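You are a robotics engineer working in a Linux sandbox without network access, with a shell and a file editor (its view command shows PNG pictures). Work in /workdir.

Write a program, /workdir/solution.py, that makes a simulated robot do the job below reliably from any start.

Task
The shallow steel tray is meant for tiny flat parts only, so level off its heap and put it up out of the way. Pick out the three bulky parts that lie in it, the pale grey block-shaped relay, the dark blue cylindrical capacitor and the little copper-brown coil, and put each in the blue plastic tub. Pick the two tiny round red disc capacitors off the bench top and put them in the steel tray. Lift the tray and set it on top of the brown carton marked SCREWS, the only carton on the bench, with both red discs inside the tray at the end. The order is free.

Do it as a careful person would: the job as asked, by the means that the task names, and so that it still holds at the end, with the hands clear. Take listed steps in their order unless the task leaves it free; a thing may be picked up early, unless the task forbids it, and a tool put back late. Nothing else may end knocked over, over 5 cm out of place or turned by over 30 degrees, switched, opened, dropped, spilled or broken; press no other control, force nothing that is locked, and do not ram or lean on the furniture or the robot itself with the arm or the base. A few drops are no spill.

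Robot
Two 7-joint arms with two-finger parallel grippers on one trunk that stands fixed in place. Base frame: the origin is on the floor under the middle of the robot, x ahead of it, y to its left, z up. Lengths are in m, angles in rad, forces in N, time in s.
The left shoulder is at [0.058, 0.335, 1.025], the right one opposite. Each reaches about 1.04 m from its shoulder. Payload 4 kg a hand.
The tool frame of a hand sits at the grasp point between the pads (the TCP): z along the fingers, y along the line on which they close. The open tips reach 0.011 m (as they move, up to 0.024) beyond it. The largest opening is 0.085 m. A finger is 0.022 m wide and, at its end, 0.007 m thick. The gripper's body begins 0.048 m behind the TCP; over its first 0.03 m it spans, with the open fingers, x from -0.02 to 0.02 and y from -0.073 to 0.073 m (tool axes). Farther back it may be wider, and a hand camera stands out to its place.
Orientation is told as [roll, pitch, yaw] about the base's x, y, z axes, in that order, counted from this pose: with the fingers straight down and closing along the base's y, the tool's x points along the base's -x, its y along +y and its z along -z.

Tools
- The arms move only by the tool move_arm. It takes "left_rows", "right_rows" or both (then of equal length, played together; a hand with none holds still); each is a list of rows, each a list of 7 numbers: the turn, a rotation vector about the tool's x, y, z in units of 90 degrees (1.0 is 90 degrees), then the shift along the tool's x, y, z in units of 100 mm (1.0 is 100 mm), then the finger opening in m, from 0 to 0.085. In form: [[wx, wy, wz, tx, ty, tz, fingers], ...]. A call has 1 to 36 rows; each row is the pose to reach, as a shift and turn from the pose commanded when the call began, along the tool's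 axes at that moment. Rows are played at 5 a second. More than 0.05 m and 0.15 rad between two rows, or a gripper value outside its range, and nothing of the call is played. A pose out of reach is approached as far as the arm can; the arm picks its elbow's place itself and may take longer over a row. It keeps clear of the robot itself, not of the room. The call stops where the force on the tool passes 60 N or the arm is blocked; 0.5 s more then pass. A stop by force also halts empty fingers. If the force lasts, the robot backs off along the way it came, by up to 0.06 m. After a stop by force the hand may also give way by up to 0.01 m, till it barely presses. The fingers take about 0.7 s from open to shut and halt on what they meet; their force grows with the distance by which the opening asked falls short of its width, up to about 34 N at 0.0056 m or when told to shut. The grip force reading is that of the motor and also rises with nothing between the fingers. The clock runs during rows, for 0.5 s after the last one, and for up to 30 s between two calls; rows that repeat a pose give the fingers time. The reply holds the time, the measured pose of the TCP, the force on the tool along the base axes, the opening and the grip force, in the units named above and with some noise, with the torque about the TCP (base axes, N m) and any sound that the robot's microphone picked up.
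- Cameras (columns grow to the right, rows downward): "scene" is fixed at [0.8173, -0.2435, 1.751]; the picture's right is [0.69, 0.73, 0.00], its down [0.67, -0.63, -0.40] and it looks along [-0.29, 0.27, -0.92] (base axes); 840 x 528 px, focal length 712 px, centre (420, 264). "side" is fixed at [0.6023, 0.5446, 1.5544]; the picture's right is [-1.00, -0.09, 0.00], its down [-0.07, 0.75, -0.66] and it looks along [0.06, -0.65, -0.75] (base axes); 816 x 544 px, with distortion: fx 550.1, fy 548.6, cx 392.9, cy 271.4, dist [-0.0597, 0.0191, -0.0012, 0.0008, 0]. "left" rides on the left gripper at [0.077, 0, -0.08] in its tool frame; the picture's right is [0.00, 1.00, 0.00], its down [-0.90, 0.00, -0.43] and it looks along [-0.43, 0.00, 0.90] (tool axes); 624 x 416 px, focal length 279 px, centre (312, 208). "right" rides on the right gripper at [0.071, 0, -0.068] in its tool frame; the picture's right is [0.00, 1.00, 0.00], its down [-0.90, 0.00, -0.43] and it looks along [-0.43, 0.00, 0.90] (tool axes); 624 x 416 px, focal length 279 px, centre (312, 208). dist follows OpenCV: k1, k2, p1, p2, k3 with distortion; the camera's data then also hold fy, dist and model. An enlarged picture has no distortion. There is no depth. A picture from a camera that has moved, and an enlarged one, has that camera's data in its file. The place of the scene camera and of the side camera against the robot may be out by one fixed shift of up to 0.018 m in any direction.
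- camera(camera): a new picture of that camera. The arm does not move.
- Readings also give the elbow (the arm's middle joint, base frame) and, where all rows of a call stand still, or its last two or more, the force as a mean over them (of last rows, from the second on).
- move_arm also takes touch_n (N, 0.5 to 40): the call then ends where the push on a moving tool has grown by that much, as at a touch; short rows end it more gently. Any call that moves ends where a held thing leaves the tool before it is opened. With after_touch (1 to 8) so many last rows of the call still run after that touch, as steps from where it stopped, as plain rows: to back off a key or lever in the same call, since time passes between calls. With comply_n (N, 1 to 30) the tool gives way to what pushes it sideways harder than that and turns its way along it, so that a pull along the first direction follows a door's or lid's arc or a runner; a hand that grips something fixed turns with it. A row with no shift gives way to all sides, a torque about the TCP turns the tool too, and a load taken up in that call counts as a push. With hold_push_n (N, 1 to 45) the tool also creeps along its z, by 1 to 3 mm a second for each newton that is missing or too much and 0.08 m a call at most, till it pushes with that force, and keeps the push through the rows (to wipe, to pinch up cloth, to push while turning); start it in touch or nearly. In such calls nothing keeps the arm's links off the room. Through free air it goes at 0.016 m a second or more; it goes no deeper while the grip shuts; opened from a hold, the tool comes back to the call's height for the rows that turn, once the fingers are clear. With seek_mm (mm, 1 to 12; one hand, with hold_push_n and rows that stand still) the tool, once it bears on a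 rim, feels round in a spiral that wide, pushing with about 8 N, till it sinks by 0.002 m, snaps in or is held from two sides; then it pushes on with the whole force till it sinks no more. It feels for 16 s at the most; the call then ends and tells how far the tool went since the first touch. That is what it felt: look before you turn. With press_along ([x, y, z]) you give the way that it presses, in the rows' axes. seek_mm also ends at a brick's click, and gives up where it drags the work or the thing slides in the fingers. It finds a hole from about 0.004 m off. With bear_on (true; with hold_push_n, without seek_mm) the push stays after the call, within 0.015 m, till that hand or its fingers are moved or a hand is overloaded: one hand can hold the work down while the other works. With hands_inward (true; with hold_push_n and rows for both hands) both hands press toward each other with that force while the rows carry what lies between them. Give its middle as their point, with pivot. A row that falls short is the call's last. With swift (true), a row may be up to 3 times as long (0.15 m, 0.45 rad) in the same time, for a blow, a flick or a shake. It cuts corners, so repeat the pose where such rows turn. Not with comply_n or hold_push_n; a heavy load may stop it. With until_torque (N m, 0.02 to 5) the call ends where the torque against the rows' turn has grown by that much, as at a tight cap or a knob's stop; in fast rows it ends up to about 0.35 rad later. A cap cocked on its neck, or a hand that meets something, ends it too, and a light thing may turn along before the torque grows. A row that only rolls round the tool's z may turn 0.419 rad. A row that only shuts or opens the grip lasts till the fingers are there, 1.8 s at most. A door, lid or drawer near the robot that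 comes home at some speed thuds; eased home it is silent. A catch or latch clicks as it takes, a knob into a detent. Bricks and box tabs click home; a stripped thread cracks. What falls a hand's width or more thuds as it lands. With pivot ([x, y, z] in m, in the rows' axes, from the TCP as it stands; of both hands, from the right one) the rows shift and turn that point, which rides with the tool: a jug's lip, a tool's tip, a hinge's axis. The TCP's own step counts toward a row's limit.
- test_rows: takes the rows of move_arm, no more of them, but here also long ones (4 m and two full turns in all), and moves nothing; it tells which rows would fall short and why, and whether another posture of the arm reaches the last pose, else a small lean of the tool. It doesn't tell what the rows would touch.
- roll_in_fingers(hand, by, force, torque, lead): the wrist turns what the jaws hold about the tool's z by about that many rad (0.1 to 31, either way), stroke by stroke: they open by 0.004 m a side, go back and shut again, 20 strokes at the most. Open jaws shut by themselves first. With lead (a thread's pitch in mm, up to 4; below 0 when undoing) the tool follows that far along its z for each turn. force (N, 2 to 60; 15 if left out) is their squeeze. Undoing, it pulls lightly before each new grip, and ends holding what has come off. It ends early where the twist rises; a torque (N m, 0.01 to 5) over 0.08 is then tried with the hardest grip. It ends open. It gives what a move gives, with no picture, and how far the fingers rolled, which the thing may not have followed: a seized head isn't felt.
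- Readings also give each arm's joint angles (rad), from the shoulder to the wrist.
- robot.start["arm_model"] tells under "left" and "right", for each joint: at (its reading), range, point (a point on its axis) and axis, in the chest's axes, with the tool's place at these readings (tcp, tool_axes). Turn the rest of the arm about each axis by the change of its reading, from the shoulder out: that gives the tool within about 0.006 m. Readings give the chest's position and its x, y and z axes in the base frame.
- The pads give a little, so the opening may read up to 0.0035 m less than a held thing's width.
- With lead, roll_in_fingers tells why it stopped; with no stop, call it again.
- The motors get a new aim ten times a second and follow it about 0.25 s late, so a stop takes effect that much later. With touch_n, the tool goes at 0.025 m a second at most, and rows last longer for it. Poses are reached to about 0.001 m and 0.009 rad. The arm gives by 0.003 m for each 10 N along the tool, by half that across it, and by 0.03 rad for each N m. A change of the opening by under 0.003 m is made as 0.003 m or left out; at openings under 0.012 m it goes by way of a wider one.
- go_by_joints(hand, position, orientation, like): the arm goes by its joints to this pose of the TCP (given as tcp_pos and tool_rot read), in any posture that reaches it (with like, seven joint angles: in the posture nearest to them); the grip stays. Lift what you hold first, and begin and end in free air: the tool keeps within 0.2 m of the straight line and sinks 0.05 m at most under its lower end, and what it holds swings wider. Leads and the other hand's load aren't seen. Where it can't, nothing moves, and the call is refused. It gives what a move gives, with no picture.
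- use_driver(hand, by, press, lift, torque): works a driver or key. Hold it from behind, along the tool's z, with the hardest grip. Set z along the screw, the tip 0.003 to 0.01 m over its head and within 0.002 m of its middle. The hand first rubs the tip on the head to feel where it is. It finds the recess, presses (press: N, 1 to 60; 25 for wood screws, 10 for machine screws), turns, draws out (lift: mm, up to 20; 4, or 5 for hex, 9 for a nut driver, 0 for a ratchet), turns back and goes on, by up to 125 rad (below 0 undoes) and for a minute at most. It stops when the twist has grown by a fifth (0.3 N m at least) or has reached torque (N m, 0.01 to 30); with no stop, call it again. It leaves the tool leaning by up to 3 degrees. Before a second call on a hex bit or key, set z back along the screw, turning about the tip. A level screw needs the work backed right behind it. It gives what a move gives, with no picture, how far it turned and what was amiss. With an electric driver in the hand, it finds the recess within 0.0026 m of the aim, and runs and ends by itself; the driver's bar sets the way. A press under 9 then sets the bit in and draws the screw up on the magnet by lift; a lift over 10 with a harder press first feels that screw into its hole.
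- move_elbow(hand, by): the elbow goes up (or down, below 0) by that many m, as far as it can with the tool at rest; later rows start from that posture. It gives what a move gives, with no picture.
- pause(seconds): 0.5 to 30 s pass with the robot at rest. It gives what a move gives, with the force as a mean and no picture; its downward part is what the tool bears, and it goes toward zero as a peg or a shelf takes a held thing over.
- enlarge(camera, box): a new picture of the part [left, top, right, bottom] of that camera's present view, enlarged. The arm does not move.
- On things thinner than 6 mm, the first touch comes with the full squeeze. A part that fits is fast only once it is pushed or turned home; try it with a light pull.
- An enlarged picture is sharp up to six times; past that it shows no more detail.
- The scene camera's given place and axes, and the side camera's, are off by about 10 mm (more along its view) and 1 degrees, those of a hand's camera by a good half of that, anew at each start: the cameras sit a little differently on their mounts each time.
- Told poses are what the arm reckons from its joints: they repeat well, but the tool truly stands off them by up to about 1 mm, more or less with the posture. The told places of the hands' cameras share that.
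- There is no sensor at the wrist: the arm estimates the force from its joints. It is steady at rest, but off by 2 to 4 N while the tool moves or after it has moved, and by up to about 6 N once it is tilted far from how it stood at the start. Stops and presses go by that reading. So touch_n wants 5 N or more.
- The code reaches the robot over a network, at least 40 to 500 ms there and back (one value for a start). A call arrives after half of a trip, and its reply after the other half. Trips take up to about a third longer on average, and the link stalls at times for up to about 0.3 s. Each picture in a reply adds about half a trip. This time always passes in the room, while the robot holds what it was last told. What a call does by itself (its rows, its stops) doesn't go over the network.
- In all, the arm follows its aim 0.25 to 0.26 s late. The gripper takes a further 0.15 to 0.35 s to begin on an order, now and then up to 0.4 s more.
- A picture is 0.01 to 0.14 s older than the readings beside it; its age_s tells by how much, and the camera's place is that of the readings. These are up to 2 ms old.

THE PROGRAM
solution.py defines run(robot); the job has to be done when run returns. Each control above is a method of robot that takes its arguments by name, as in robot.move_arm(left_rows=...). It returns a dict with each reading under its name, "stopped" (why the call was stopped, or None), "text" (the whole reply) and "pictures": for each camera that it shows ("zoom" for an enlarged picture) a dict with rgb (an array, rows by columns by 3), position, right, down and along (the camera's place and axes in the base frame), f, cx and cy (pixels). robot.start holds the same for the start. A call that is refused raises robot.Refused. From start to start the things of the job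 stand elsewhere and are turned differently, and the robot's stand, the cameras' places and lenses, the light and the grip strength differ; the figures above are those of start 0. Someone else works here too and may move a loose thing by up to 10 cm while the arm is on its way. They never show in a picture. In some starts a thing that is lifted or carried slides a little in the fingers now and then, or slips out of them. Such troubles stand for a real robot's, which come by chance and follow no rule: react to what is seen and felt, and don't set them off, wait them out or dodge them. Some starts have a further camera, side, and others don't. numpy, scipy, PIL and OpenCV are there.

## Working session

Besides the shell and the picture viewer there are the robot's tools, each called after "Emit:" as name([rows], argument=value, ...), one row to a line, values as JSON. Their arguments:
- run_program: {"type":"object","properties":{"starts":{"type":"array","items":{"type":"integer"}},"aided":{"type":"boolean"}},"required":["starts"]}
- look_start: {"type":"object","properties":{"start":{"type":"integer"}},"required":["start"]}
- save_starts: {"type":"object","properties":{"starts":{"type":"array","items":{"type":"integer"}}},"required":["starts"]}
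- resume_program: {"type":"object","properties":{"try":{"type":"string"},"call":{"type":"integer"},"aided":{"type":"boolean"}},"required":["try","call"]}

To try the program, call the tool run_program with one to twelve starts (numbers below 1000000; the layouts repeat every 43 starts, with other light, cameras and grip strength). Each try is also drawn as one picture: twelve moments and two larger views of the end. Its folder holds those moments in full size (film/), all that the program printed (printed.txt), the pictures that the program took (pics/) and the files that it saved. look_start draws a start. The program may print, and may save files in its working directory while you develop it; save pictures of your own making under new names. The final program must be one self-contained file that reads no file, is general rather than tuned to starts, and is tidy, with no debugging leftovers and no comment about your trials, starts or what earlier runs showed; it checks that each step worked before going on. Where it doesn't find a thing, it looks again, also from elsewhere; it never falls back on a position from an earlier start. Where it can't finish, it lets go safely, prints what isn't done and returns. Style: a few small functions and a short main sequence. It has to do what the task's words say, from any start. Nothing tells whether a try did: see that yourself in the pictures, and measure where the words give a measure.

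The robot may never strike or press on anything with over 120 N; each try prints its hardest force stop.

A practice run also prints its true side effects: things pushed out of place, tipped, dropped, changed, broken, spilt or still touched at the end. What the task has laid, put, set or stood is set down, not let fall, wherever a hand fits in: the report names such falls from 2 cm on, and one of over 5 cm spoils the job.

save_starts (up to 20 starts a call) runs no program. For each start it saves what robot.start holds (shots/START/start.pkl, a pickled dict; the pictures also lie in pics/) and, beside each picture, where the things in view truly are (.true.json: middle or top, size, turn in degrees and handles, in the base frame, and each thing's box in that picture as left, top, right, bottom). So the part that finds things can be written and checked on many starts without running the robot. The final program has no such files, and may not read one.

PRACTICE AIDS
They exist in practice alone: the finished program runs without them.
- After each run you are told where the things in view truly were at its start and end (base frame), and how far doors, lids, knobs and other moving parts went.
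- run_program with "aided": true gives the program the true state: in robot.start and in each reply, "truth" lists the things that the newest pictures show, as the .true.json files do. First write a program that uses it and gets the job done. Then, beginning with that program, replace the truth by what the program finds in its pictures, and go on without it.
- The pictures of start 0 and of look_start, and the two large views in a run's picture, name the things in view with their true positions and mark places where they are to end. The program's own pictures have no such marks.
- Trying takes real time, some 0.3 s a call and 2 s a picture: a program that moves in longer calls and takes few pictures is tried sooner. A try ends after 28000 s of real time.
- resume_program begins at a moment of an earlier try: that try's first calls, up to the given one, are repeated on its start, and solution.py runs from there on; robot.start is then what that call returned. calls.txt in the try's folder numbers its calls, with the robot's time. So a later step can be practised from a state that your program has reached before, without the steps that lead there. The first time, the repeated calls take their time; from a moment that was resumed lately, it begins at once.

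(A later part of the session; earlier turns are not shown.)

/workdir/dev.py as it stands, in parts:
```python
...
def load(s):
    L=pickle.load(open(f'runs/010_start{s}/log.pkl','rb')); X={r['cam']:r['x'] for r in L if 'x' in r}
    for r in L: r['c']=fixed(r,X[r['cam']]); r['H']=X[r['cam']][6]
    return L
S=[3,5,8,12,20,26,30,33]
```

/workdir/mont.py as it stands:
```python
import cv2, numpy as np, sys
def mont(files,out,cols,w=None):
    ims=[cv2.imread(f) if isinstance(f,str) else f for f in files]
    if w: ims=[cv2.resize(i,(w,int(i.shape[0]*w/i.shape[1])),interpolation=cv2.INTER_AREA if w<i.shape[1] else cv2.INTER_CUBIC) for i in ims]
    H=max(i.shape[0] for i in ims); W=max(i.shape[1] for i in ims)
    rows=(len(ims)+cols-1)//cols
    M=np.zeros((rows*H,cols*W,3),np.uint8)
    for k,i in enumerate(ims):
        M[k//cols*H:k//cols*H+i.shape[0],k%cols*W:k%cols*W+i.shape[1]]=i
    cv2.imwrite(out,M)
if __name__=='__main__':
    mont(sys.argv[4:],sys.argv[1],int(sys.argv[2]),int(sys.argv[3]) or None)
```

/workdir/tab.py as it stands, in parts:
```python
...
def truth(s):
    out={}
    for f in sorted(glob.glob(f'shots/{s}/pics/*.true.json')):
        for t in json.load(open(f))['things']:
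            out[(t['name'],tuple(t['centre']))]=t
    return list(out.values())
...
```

```bash
cd /workdir && ls && cat base.py && cat dev.py && cat t9.py && cat tab.py
```

```text
base.py
dev.py
mont.py
pics
runs
shots
show.sh
solution.py
start0
t1.py
t10.py
t2.py
t3.py
t4.py
t5.py
t6.py
t7.py
t8.py
t9.py
tab.py
tab2.py
import numpy as np, cv2, pickle, os
from scipy.spatial.transform import Rotation as Rot
R0=np.diag([-1.,1,-1])
SH={'left':np.array([.058,.335,1.025]),'right':np.array([.058,-.335,1.025])}
def pose(r,h):
    return np.array(r[h+'_tcp_pos']), Rot.from_euler('xyz',r[h+'_tool_rot']).as_matrix()@R0
def ori(yaw=0,tilt=0,az=0):
    a=np.radians(az)
    return Rot.from_rotvec(np.radians(tilt)*np.array([np.sin(a),-np.cos(a),0])).as_matrix()@Rot.from_euler('z',yaw,degrees=True).as_matrix()@R0
def split(h,p,R):
    ax=np.cross([0,0,-1],R[:,2]); n=np.linalg.norm(ax); lean=ax/max(n,1e-9)*np.arctan2(n,-R[2,2])
    M=Rot.from_rotvec(-lean).as_matrix()@R@R0; yaw=np.arctan2(M[1,0],M[0,0])
    s=1 if h=='left' else -1; az=np.arctan2(*(p-SH[h])[1::-1])
    yaw=az+s*((s*(yaw-az)+.35)%(2*np.pi)-.35)
    return np.r_[p,lean[:2],yaw]
def join(v): return v[:3],Rot.from_rotvec([v[3],v[4],0]).as_matrix()@Rot.from_rotvec([0,0,v[5]]).as_matrix()@R0
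def azim(h,p): return np.degrees(np.arctan2(*(np.array(p)-SH[h])[1::-1]))
def reach(h,p,R): return np.linalg.norm(np.array(p)-.3095*R[:,2]-SH[h])
def leaned(h,p,yaw):
    for t in range(60):
        R=ori(yaw,t,azim(h,p))
        if reach(h,p,R)<.72: return R
def proj(c,P):
    P=np.array(P)-c['position']; z=P@c['along']; return np.stack([c['f']*(P@c['right'])/z+c['cx'],c['f']*(P@c['down'])/z+c['cy']],-1)
class B:
    def __init__(s,robot): s.robot=robot; s.r=robot.start; s.log=[]
    def move(s,h,p,R,g,step=0.04,hold=2,quiet=False,**kw):
        p=np.array(p,float); a=split(h,*pose(s.r,h)); b=split(h,p,R)
        n=int(max(np.linalg.norm((b-a)[:3])/step,np.linalg.norm((b-a)[3:])/0.12))+1
        P=[join(a+(b-a)*k/n) for k in range(1,n+1)]; P+=[P[-1]]*hold
        while P:
            p0,Ra=pose(s.r,h)
            rows=[[*map(float,Rot.from_matrix(Ra.T@Rk).as_rotvec()/(np.pi/2)),*map(float,Ra.T@(pk-p0)*10),float(g)] for pk,Rk in P[:36]]; P=P[36:]
            s.r=s.robot.move_arm(**{h+'_rows':rows},**kw)
        q,Rq=pose(s.r,h)
        if not quiet: print(h,np.round(p,4),'err',np.round((q-p)*1000,1),np.round(Rot.from_matrix(Rq.T@R).magnitude(),3),(s.r['stopped'] or '')[:60:1].replace('stopped in row','STOP').replace('(left hand): the','')[:22],'F',s.r[h+'_force'],'w',s.r[h+'_grip_width'],s.r[h+'_grip_force'],'t',s.r['time_s'],[l[:90] for l in s.r['text'].split('\n') if not l.startswith(('left_','right_','chest','time_s','left joints','right joints','stopped'))] or '')
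        return s.r
    def pic(s,c,box=None,tag=''):
        r=s.robot.camera(camera=c) if box is None else s.robot.enlarge(camera=c,box=[int(x) for x in box])
        r['pic']=list(r['pictures'].values())[0]; r['cam']=c; r['read']=s.r; r['tag']=tag
        s.log.append(r); return r
    def zoom(s,c,P,k=4,tag=''):
        if c in SH:
            p,R=pose(s.r,c); p0,Ra=pose(s.robot.start,c); c0=s.robot.start['pictures'][c]; M=R@Ra.T
            cam=dict(c0,position=p+M@(c0['position']-p0),**{a:M@c0[a] for a in('right','down','along')})
        else: cam=s.robot.start['pictures'][c]
        H,W=cam['rgb'].shape[:2]; u=proj(cam,P); hw=np.array([W,H])/2/k; u=np.clip(u,hw,np.array([W,H])-hw)
        return s.pic(c,[*(u-hw),*(u+hw)],tag)
    def save(s): pickle.dump(s.log,open('log.pkl','wb'))
def things(r,n): return [t for t in r['truth'] if t['name']==n]
import itertools
from scipy.optimize import least_squares
def axes(c): return np.stack([c['right'],c['down'],c['along']],1)
def calib(pics):
    sift=cv2.SIFT_create(2000,contrastThreshold=.015,enable_precise_upscale=True); F=[]
    for c in pics:
        g=cv2.cvtColor(c['rgb'],cv2.COLOR_RGB2GRAY); m=np.ones_like(g); m[260:]=0; m[260:,230:400]=1
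        k,d=sift.detectAndCompute(g,m); uv=np.array([x.pt for x in k])
        F.append((np.c_[(uv+.5-[c['cx'],c['cy']])/c['f'],np.ones(len(uv))],d))
    I=[];D=[]
    for i,j in itertools.combinations(range(len(pics)),2):
        ms=[a for a,b in cv2.BFMatcher().knnMatch(F[i][1],F[j][1],k=2) if a.distance<.8*b.distance]
        for a in ms: I.append((i,j)); D.append((F[i][0][a.queryIdx],F[j][0][a.trainIdx]))
    I=np.array(I);D=np.array(D); A=np.array([axes(c) for c in pics]); P=np.array([c['position'] for c in pics])
    def rays(x):
        return (P+A@x[:3])[I], np.einsum('nkab,nkb->nka',(A@Rot.from_rotvec(x[3:6]).as_matrix())[I],D)
    def tri(x):
        o,d=rays(x); n=np.cross(d[:,0],d[:,1]); nn=(n*n).sum(1); b=o[:,1]-o[:,0]
        t=(np.cross(b,d[:,1])*n).sum(1)/nn
        return (b*n).sum(1)/np.sqrt(nn), o[:,0]+t[:,None]*d[:,0]
    gap,X=tri(np.zeros(6)); ok=(abs(gap)<.025)&(X[:,2]>.6)&(X[:,2]<.9); I=I[ok];D=D[ok]
    s=least_squares(lambda x:tri(x)[0]*1000,np.zeros(6),loss='cauchy',f_scale=.5,x_scale=.01,bounds=(-.04,.04))
    gap,X=tri(s.x); ok=abs(gap)<.0015; z=X[ok,2]; zs=np.arange(.6,.9,.0002); h=zs[np.argmax([np.exp(-((z-a)/.0015)**2).sum() for a in zs])]
    def flat(x):
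        o,d=rays(x); X=o+d*((x[6]-o[...,2])/d[...,2])[...,None]; return (X[:,0]-X[:,1])[:,:2].ravel()*1000
    ok&=abs(X[:,2]-h)<.003; I=I[ok];D=D[ok]
    s2=least_squares(flat,np.r_[s.x,h],loss='cauchy',f_scale=.4,x_scale=.01)
    print('cal',ok.sum(),np.round(s2.x*1000,1).tolist(),np.median(abs(flat(s2.x))))
    return s2.x
MOUNT=np.array([[0,1,0],[-.902,0,-.4317],[-.4317,0,.902]]).T
def fixed(r,x):
    c=r['pic']; A=pose(r['read'],r['cam'])[1]@MOUNT; B_=Rot.from_rotvec(A@x[3:6]).as_matrix()@axes(c)
    return dict(c,position=c['position']+A@x[:3],right=B_[:,0],down=B_[:,1],along=B_[:,2])
def ortho(c,ctr,z,half,res):
    g=np.arange(-half,half+res/2,res); X,Y=np.meshgrid(g+ctr[0],g+ctr[1],indexing='ij')
    uv=(proj(c,np.stack([X,Y,0*X+z],-1))-.5).astype('f4')
    return cv2.remap(c['rgb'],uv[...,0],uv[...,1],cv2.INTER_LINEAR),X,Y
def docal(b,h):
    s=1 if h=='left' else -1; c=np.array([.75,.25,.76] if s>0 else [.7,-.1,.76]); az=azim(h,c); pics=[]
    for yaw,t,d,o in ((60,5,.28,(0,0)),(120,15,.24,(0,0)),(180,25,.3,(.05,.08)),(180,5,.22,(0,-.06)),(240,15,.3,(0,0)),(290,5,.24,(0,0))):
        R=ori(az+s*yaw,t,az); p=c+[*o,0]-R@(np.array([.077,0,-.08])+d*np.array([-.43*.6,0,.966]))
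        b.move(h,p,R,.085,quiet=True); pics.append(b.pic(h,tag='cal')['pic'])
    return calib(pics)
def red(c,ctr,z):
    im,X,Y=ortho(c,ctr,z,.03,.0002); f=cv2.GaussianBlur(im.astype('f4'),(0,0),1.5)
    m=((f[...,0]-f[...,1])/(f[...,0]+f[...,1]+10)>.25).astype('u1')
    n,lab,st,ce=cv2.connectedComponentsWithStats(m); k=1+np.argmax(st[1:,4]); m=lab==k
    p=np.array([X[m].mean(),Y[m].mean(),z]); r=np.hypot(X-p[0],Y-p[1]); ring=(r>.006)&(r<.012)
    w=f[...,2][ring]; w=np.maximum(w-np.percentile(w,96),0)
    return p,np.degrees(np.arctan2((w*(Y-p[1])[ring]).sum(),(w*(X-p[0])[ring]).sum())),2*np.sqrt(m.sum()/np.pi)*.2
def red(c,ctr,z):
    im,X,Y=ortho(c,ctr,z,.03,.0002); f=cv2.GaussianBlur(im.astype('f4'),(0,0),1.)
    m=((f[...,0]-f[...,1])/(f[...,0]+f[...,1]+10)>.3).astype('u1')
    n,lab,st,ce=cv2.connectedComponentsWithStats(m); k=1+np.argmax(st[1:,4]); m=lab==k
    p=np.array([X[m].mean(),Y[m].mean(),z])
    g=np.log(f[...,2]+10); th=g-cv2.medianBlur(im[...,2],11).astype('f4').__add__(10).__array__().__class__(0).sum() if 0 else cv2.morphologyEx(g,cv2.MORPH_TOPHAT,np.ones((7,7)))
    from scipy.ndimage import map_coordinates
    a=np.radians(np.arange(0,360,2))[:,None]; r=np.linspace(.0055,.012,20); sc=[]
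    for s in(-1,1):
        o=s*(.0013+(r-.0045)*.075); u=p[0]+r*np.cos(a)-o*np.sin(a); v=p[1]+r*np.sin(a)+o*np.cos(a)
        sc.append(np.sqrt(map_coordinates(th,[(u-X[0,0])/.0002,(v-Y[0,0])/.0002],order=1)).mean(1))
    return p,(2*np.argmax(sc[0]*sc[1])+180)%360-180,2*np.sqrt(m.sum()/np.pi)*.2
from base import *
from mont import mont
import glob
def load(s):
    L=pickle.load(open(f'runs/010_start{s}/log.pkl','rb')); X={r['cam']:r['x'] for r in L if 'x' in r}
    for r in L: r['c']=fixed(r,X[r['cam']]); r['H']=X[r['cam']][6]
    return L
S=[3,5,8,12,20,26,30,33]
from dev import *
import time
def relief(cs,ctr,H,half=.06,res=.0005):
    zs=np.arange(0,.046,.001); C=[]
    for z in zs:
        I=[cv2.GaussianBlur(np.log(ortho(c,ctr,H+z,half,res)[0].astype('f4')+15),(0,0),.7) for c in cs]
        D=[I[a]-I[b] for a,b in((0,1),(1,2),(0,2))]
        if z==0: off=[np.median(d,(0,1)) for d in D]
        C.append(cv2.GaussianBlur(sum(abs(d-o-.8*cv2.GaussianBlur(d-o,(0,0),6)).mean(2) for d,o in zip(D,off)),(0,0),2))
    C=np.array(C); noise=np.median(C[0])
    C[1:]=C[1:]*1.25+noise*(.2+15*zs[1:,None,None])
    return cv2.medianBlur(zs[C.argmin(0)].astype('f4'),5)
ims=[]
for s in S[:7]:
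    L=load(s); R=[r for r in L if r['tag']=='st']
    for k in (0,3,6):
        if k==0 and s not in(3,12,30,20): continue
        r=R[k]; t=time.time(); h=relief([r['c'] for r in R[k:k+3]],r['ctr'],r['H'],.05)
        im=ortho(r['c'],r['ctr'],r['H'],.05,.0005)[0][...,::-1]
        ims.append(np.vstack([im,cv2.applyColorMap((np.sqrt(h/.045)*255).astype('u1'),cv2.COLORMAP_TURBO)]))
print(time.time()-t)
mont(ims,'/tmp/m.png',9)
import pickle, json, glob, os,sys
import numpy as np
def truth(s):
    out={}
    for f in sorted(glob.glob(f'shots/{s}/pics/*.true.json')):
        for t in json.load(open(f))['things']:
            out[(t['name'],tuple(t['centre']))]=t
    return list(out.values())
if __name__=='__main__':
  for s in sorted(int(x) for x in os.listdir('shots')):
    st=pickle.load(open(f'shots/{s}/start.pkl','rb'))
    print(s, list(st['pictures']), st['left_tcp_pos'], st['right_tcp_pos'], st['chest position'], st['pictures']['scene']['position'], st['pictures']['scene']['rgb'].shape, st['pictures']['scene']['f'], st['pictures']['left']['rgb'].shape, st['pictures']['left']['f'])
    for t in sorted(truth(s),key=lambda t:t['name']):
        if t['name'] in ('relay','blue parts tub','capacitor','choke coil','disc capacitor','parts tray','spares box'):
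            print('    ',t['name'],t['centre'],t['size'],t['yaw'],t['tilt'],t['foot_top_z'])
```

```bash
cd /workdir && cat solution.py | tail -70 && python3 -c "
from tab import truth
import json
for t in truth(0): print(json.dumps(t))
"
```

```text
    I=np.array(I);D=np.array(D); A=np.array([axes(c) for c in pics]); P=np.array([c['position'] for c in pics])
    def rays(x):
        return (P+A@x[:3])[I], np.einsum('nkab,nkb->nka',(A@Rot.from_rotvec(x[3:6]).as_matrix())[I],D)
    def tri(x):
        o,d=rays(x); n=np.cross(d[:,0],d[:,1]); nn=(n*n).sum(1); b=o[:,1]-o[:,0]
        t=(np.cross(b,d[:,1])*n).sum(1)/nn
        return (b*n).sum(1)/np.sqrt(nn), o[:,0]+t[:,None]*d[:,0]
    gap,X=tri(np.zeros(6)); ok=(abs(gap)<.025)&(X[:,2]>.6)&(X[:,2]<.9); I=I[ok];D=D[ok]
    s=least_squares(lambda x:tri(x)[0]*1000,np.zeros(6),loss='cauchy',f_scale=.5,x_scale=.01,bounds=(-.04,.04))
    gap,X=tri(s.x); ok=abs(gap)<.0015; z=X[ok,2]; zs=np.arange(.6,.9,.0002); h=zs[np.argmax([np.exp(-((z-a)/.0015)**2).sum() for a in zs])]
    def flat(x):
        o,d=rays(x); X=o+d*((x[6]-o[...,2])/d[...,2])[...,None]; return (X[:,0]-X[:,1])[:,:2].ravel()*1000
    ok&=abs(X[:,2]-h)<.003; I=I[ok];D=D[ok]
    s2=least_squares(flat,np.r_[s.x,h],loss='cauchy',f_scale=.4,x_scale=.01)
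    print('cal',ok.sum(),np.round(s2.x*1000,1).tolist(),np.median(abs(flat(s2.x))))
    return s2.x
MOUNT=np.array([[0,1,0],[-.902,0,-.4317],[-.4317,0,.902]]).T
def fixed(r,x):
    c=r['pic']; A=pose(r['read'],r['cam'])[1]@MOUNT; B_=Rot.from_rotvec(A@x[3:6]).as_matrix()@axes(c)
    return dict(c,position=c['position']+A@x[:3],right=B_[:,0],down=B_[:,1],along=B_[:,2])
def ortho(c,ctr,z,half,res):
    g=np.arange(-half,half+res/2,res); X,Y=np.meshgrid(g+ctr[0],g+ctr[1],indexing='ij')
    uv=(proj(c,np.stack([X,Y,0*X+z],-1))-.5).astype('f4')
    return cv2.remap(c['rgb'],uv[...,0],uv[...,1],cv2.INTER_LINEAR),X,Y
def docal(b,h):
    s=1 if h=='left' else -1; c=np.array([.75,.25,.76] if s>0 else [.7,-.1,.76]); az=azim(h,c); pics=[]
    for yaw,t,d,o in ((60,5,.28,(0,0)),(120,15,.24,(0,0)),(180,25,.3,(.05,.08)),(180,5,.22,(0,-.06)),(240,15,.3,(0,0)),(290,5,.24,(0,0))):
        R=ori(az+s*yaw,t,az); p=c+[*o,0]-R@(np.array([.077,0,-.08])+d*np.array([-.43*.6,0,.966]))
        b.move(h,p,R,.085,quiet=True); pics.append(b.pic(h,tag='cal')['pic'])
    return calib(pics)
def red(c,ctr,z):
    im,X,Y=ortho(c,ctr,z,.03,.0002); f=cv2.GaussianBlur(im.astype('f4'),(0,0),1.5)
    m=((f[...,0]-f[...,1])/(f[...,0]+f[...,1]+10)>.25).astype('u1')
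    n,lab,st,ce=cv2.connectedComponentsWithStats(m); k=1+np.argmax(st[1:,4]); m=lab==k
    p=np.array([X[m].mean(),Y[m].mean(),z]); r=np.hypot(X-p[0],Y-p[1]); ring=(r>.006)&(r<.012)
    w=f[...,2][ring]; w=np.maximum(w-np.percentile(w,96),0)
    return p,np.degrees(np.arctan2((w*(Y-p[1])[ring]).sum(),(w*(X-p[0])[ring]).sum())),2*np.sqrt(m.sum()/np.pi)*.2
def red(c,ctr,z):
    im,X,Y=ortho(c,ctr,z,.03,.0002); f=cv2.GaussianBlur(im.astype('f4'),(0,0),1.)
    m=((f[...,0]-f[...,1])/(f[...,0]+f[...,1]+10)>.3).astype('u1')
    n,lab,st,ce=cv2.connectedComponentsWithStats(m); k=1+np.argmax(st[1:,4]); m=lab==k
    p=np.array([X[m].mean(),Y[m].mean(),z])
    g=np.log(f[...,2]+10); th=g-cv2.medianBlur(im[...,2],11).astype('f4').__add__(10).__array__().__class__(0).sum() if 0 else cv2.morphologyEx(g,cv2.MORPH_TOPHAT,np.ones((7,7)))
    from scipy.ndimage import map_coordinates
    a=np.radians(np.arange(0,360,2))[:,None]; r=np.linspace(.0055,.012,20); sc=[]
    for s in(-1,1):
        o=s*(.0013+(r-.0045)*.075); u=p[0]+r*np.cos(a)-o*np.sin(a); v=p[1]+r*np.sin(a)+o*np.cos(a)
        sc.append(np.sqrt(map_coordinates(th,[(u-X[0,0])/.0002,(v-Y[0,0])/.0002],order=1)).mean(1))
    return p,(2*np.argmax(sc[0]*sc[1])+180)%360-180,2*np.sqrt(m.sum()/np.pi)*.2
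def aim(h,c,d,yaw,t):
    s=1 if h=='left' else -1; az=azim(h,c); R=ori(az+s*yaw,t,az)
    return np.array(c)-R@(np.array([.077,0,-.08])+d*np.array([-.43,0,.902])),R
def run(robot):
    b=B(robot); T={}
    for h,s in (('right',-1),('left',1)):
        pics=[]
        for xy,d,yaw,t in (((.72,.22),.34,70,10),((.72,.1),.28,125,15),((.74,.05),.36,180,25),((.74,.3),.36,180,25),((.68,.25),.3,235,15),((.74,.2),.34,285,10))[::1]:
            p,R=aim(h,[xy[0],s*xy[1],.76],d,yaw,t)
            b.move(h,p,R,.085,quiet=True); r=b.pic(h,tag='cal'); pics.append(r['pic'])
            print(round(reach(h,p,R),3),p.round(3))
            for t in r['truth']+robot.start['truth']: T[t['name'],tuple(np.round(t['centre'][:2],2)),]=t
        x=calib(pics); b.log[-1]['x']=x
        tg=[t for t in T.values() if t['name']==('parts tray' if s<0 else 'disc capacitor') and t['size'][0]>.0165]
        for t in tg[:2]:
            c=np.array([*t['centre'][:2],.76]); p,R=aim(h,c,.24,180,25.5)
            for o in ((0,-.025),(0,.025),(-.045,.025)):
                b.move(h,p+[*o,0],R,.085,quiet=True); r=b.zoom(h,c,2 if s<0 else 3,'st'); r['ctr']=c
        b.move(h,[.4,s*.45,1.05],ori(s*180),.085,quiet=True)
    b.save()
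    print(' '*2500)
{"name": "relay", "centre": [0.72, -0.01, 0.775], "size": [0.02, 0.028, 0.022], "yaw": -180.0, "tilt": 0, "foot_top_z": [0.764, 0.786], "box": [348, 310, 362, 331]}
{"name": "blue parts tub", "centre": [0.6, -0.125, 0.78], "size": [0.13, 0.07, 0.04], "yaw": -180.0, "tilt": 0, "foot_top_z": [0.76, 0.8], "box": [391, 251, 463, 296]}
{"name": "capacitor", "centre": [0.642, -0.006, 0.771], "size": [0.038, 0.014, 0.015], "yaw": -90.0, "tilt": 18, "foot_top_z": [0.762, 0.78], "box": [395, 315, 404, 336]}
{"name": "choke coil", "centre": [0.684, -0.012, 0.77], "size": [0.024, 0.011, 0.012], "yaw": -180.0, "tilt": 18, "foot_top_z": [0.762, 0.777], "box": [370, 319, 383, 327]}
{"name": "disc capacitor", "centre": [0.83, 0.262, 0.762], "size": [0.017, 0.009, 0.005], "yaw": -148.0, "tilt": 2, "foot_top_z": [0.759, 0.765], "box": [251, 464, 262, 472]}
{"name": "parts tray", "centre": [0.68, -0.01, 0.77], "size": [0.13, 0.09, 0.02], "yaw": 175.0, "tilt": 0, "foot_top_z": [0.76, 0.78], "box": [337, 296, 418, 351]}
{"name": "disc capacitor", "centre": [0.673, 0.258, 0.762], "size": [0.017, 0.009, 0.005], "yaw": -87.0, "tilt": 2, "foot_top_z": [0.759, 0.765], "box": [360, 470, 366, 482]}
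{"name": "spares box", "centre": [0.593, -0.305, 0.805], "size": [0.15, 0.19, 0.09], "yaw": -83.0, "tilt": 0, "foot_top_z": [0.76, 0.85], "box": [389, 159, 490, 242]}
{"name": "far socket switch", "centre": [0.523, 0.345, 0.798], "moves": "turns", "axis": [0.86, -0.5, 0.0], "pivot": [0.523, 0.345, 0.797], "now": -10.0, "shut_open": [-10.0, 10.0], "box": [461, 534, 475, 550]}
{"name": "black plug adapter", "centre": [0.514, 0.401, 0.812], "size": [0.042, 0.05, 0.063], "yaw": -120.0, "tilt": 0, "foot_top_z": [0.78, 0.843]}
{"name": "heat sink", "centre": [0.574, 0.284, 0.775], "size": [0.052, 0.04, 0.03], "yaw": -130.0, "tilt": 0, "foot_top_z": [0.76, 0.79], "box": [407, 471, 452, 524]}
{"name": "iron rest", "centre": [0.565, 0.12, 0.782], "size": [0.13, 0.062, 0.044], "yaw": -92.0, "tilt": 0, "foot_top_z": [0.76, 0.804], "box": [417, 353, 462, 438]}
{"name": "middle socket switch", "centre": [0.545, 0.383, 0.798], "moves": "turns", "axis": [0.86, -0.5, 0.0], "pivot": [0.545, 0.383, 0.797], "now": -10.0, "shut_open": [-10.0, 10.0]}
{"name": "orange iron plug", "centre": [0.54, 0.434, 0.808], "size": [0.017, 0.03, 0.056], "yaw": -120.0, "tilt": 0, "foot_top_z": [0.78, 0.836]}
{"name": "extension board", "centre": [0.528, 0.393, 0.778], "size": [0.135, 0.06, 0.036], "yaw": -120.0, "tilt": 0, "foot_top_z": [0.76, 0.796], "box": [447, 523, 508, 559]}
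{"name": "near socket switch", "centre": [0.566, 0.419, 0.798], "moves": "turns", "axis": [0.86, -0.5, 0.0], "pivot": [0.566, 0.419, 0.797], "now": -10.0, "shut_open": [-10.0, 10.0]}
```

View /workdir/start0/pics/000_scene.png

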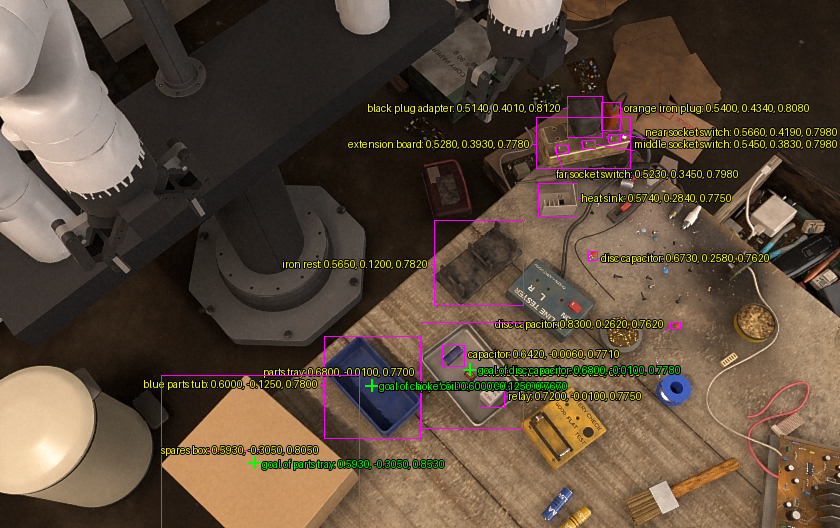

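```bash
cd /workdir && cat > t11.py <<'E'
from dev import *
ims=[]
for s in S[:4]:
    L=load(s); R=[r for r in L if r['tag']=='cal' and r['cam']=='right']
    ims+= [r['c']['rgb'][...,::-1] for r in R]
mont(ims[:12],'/tmp/m.png',3,624)
E
python3 t11.py
```

```text
(no output)
```

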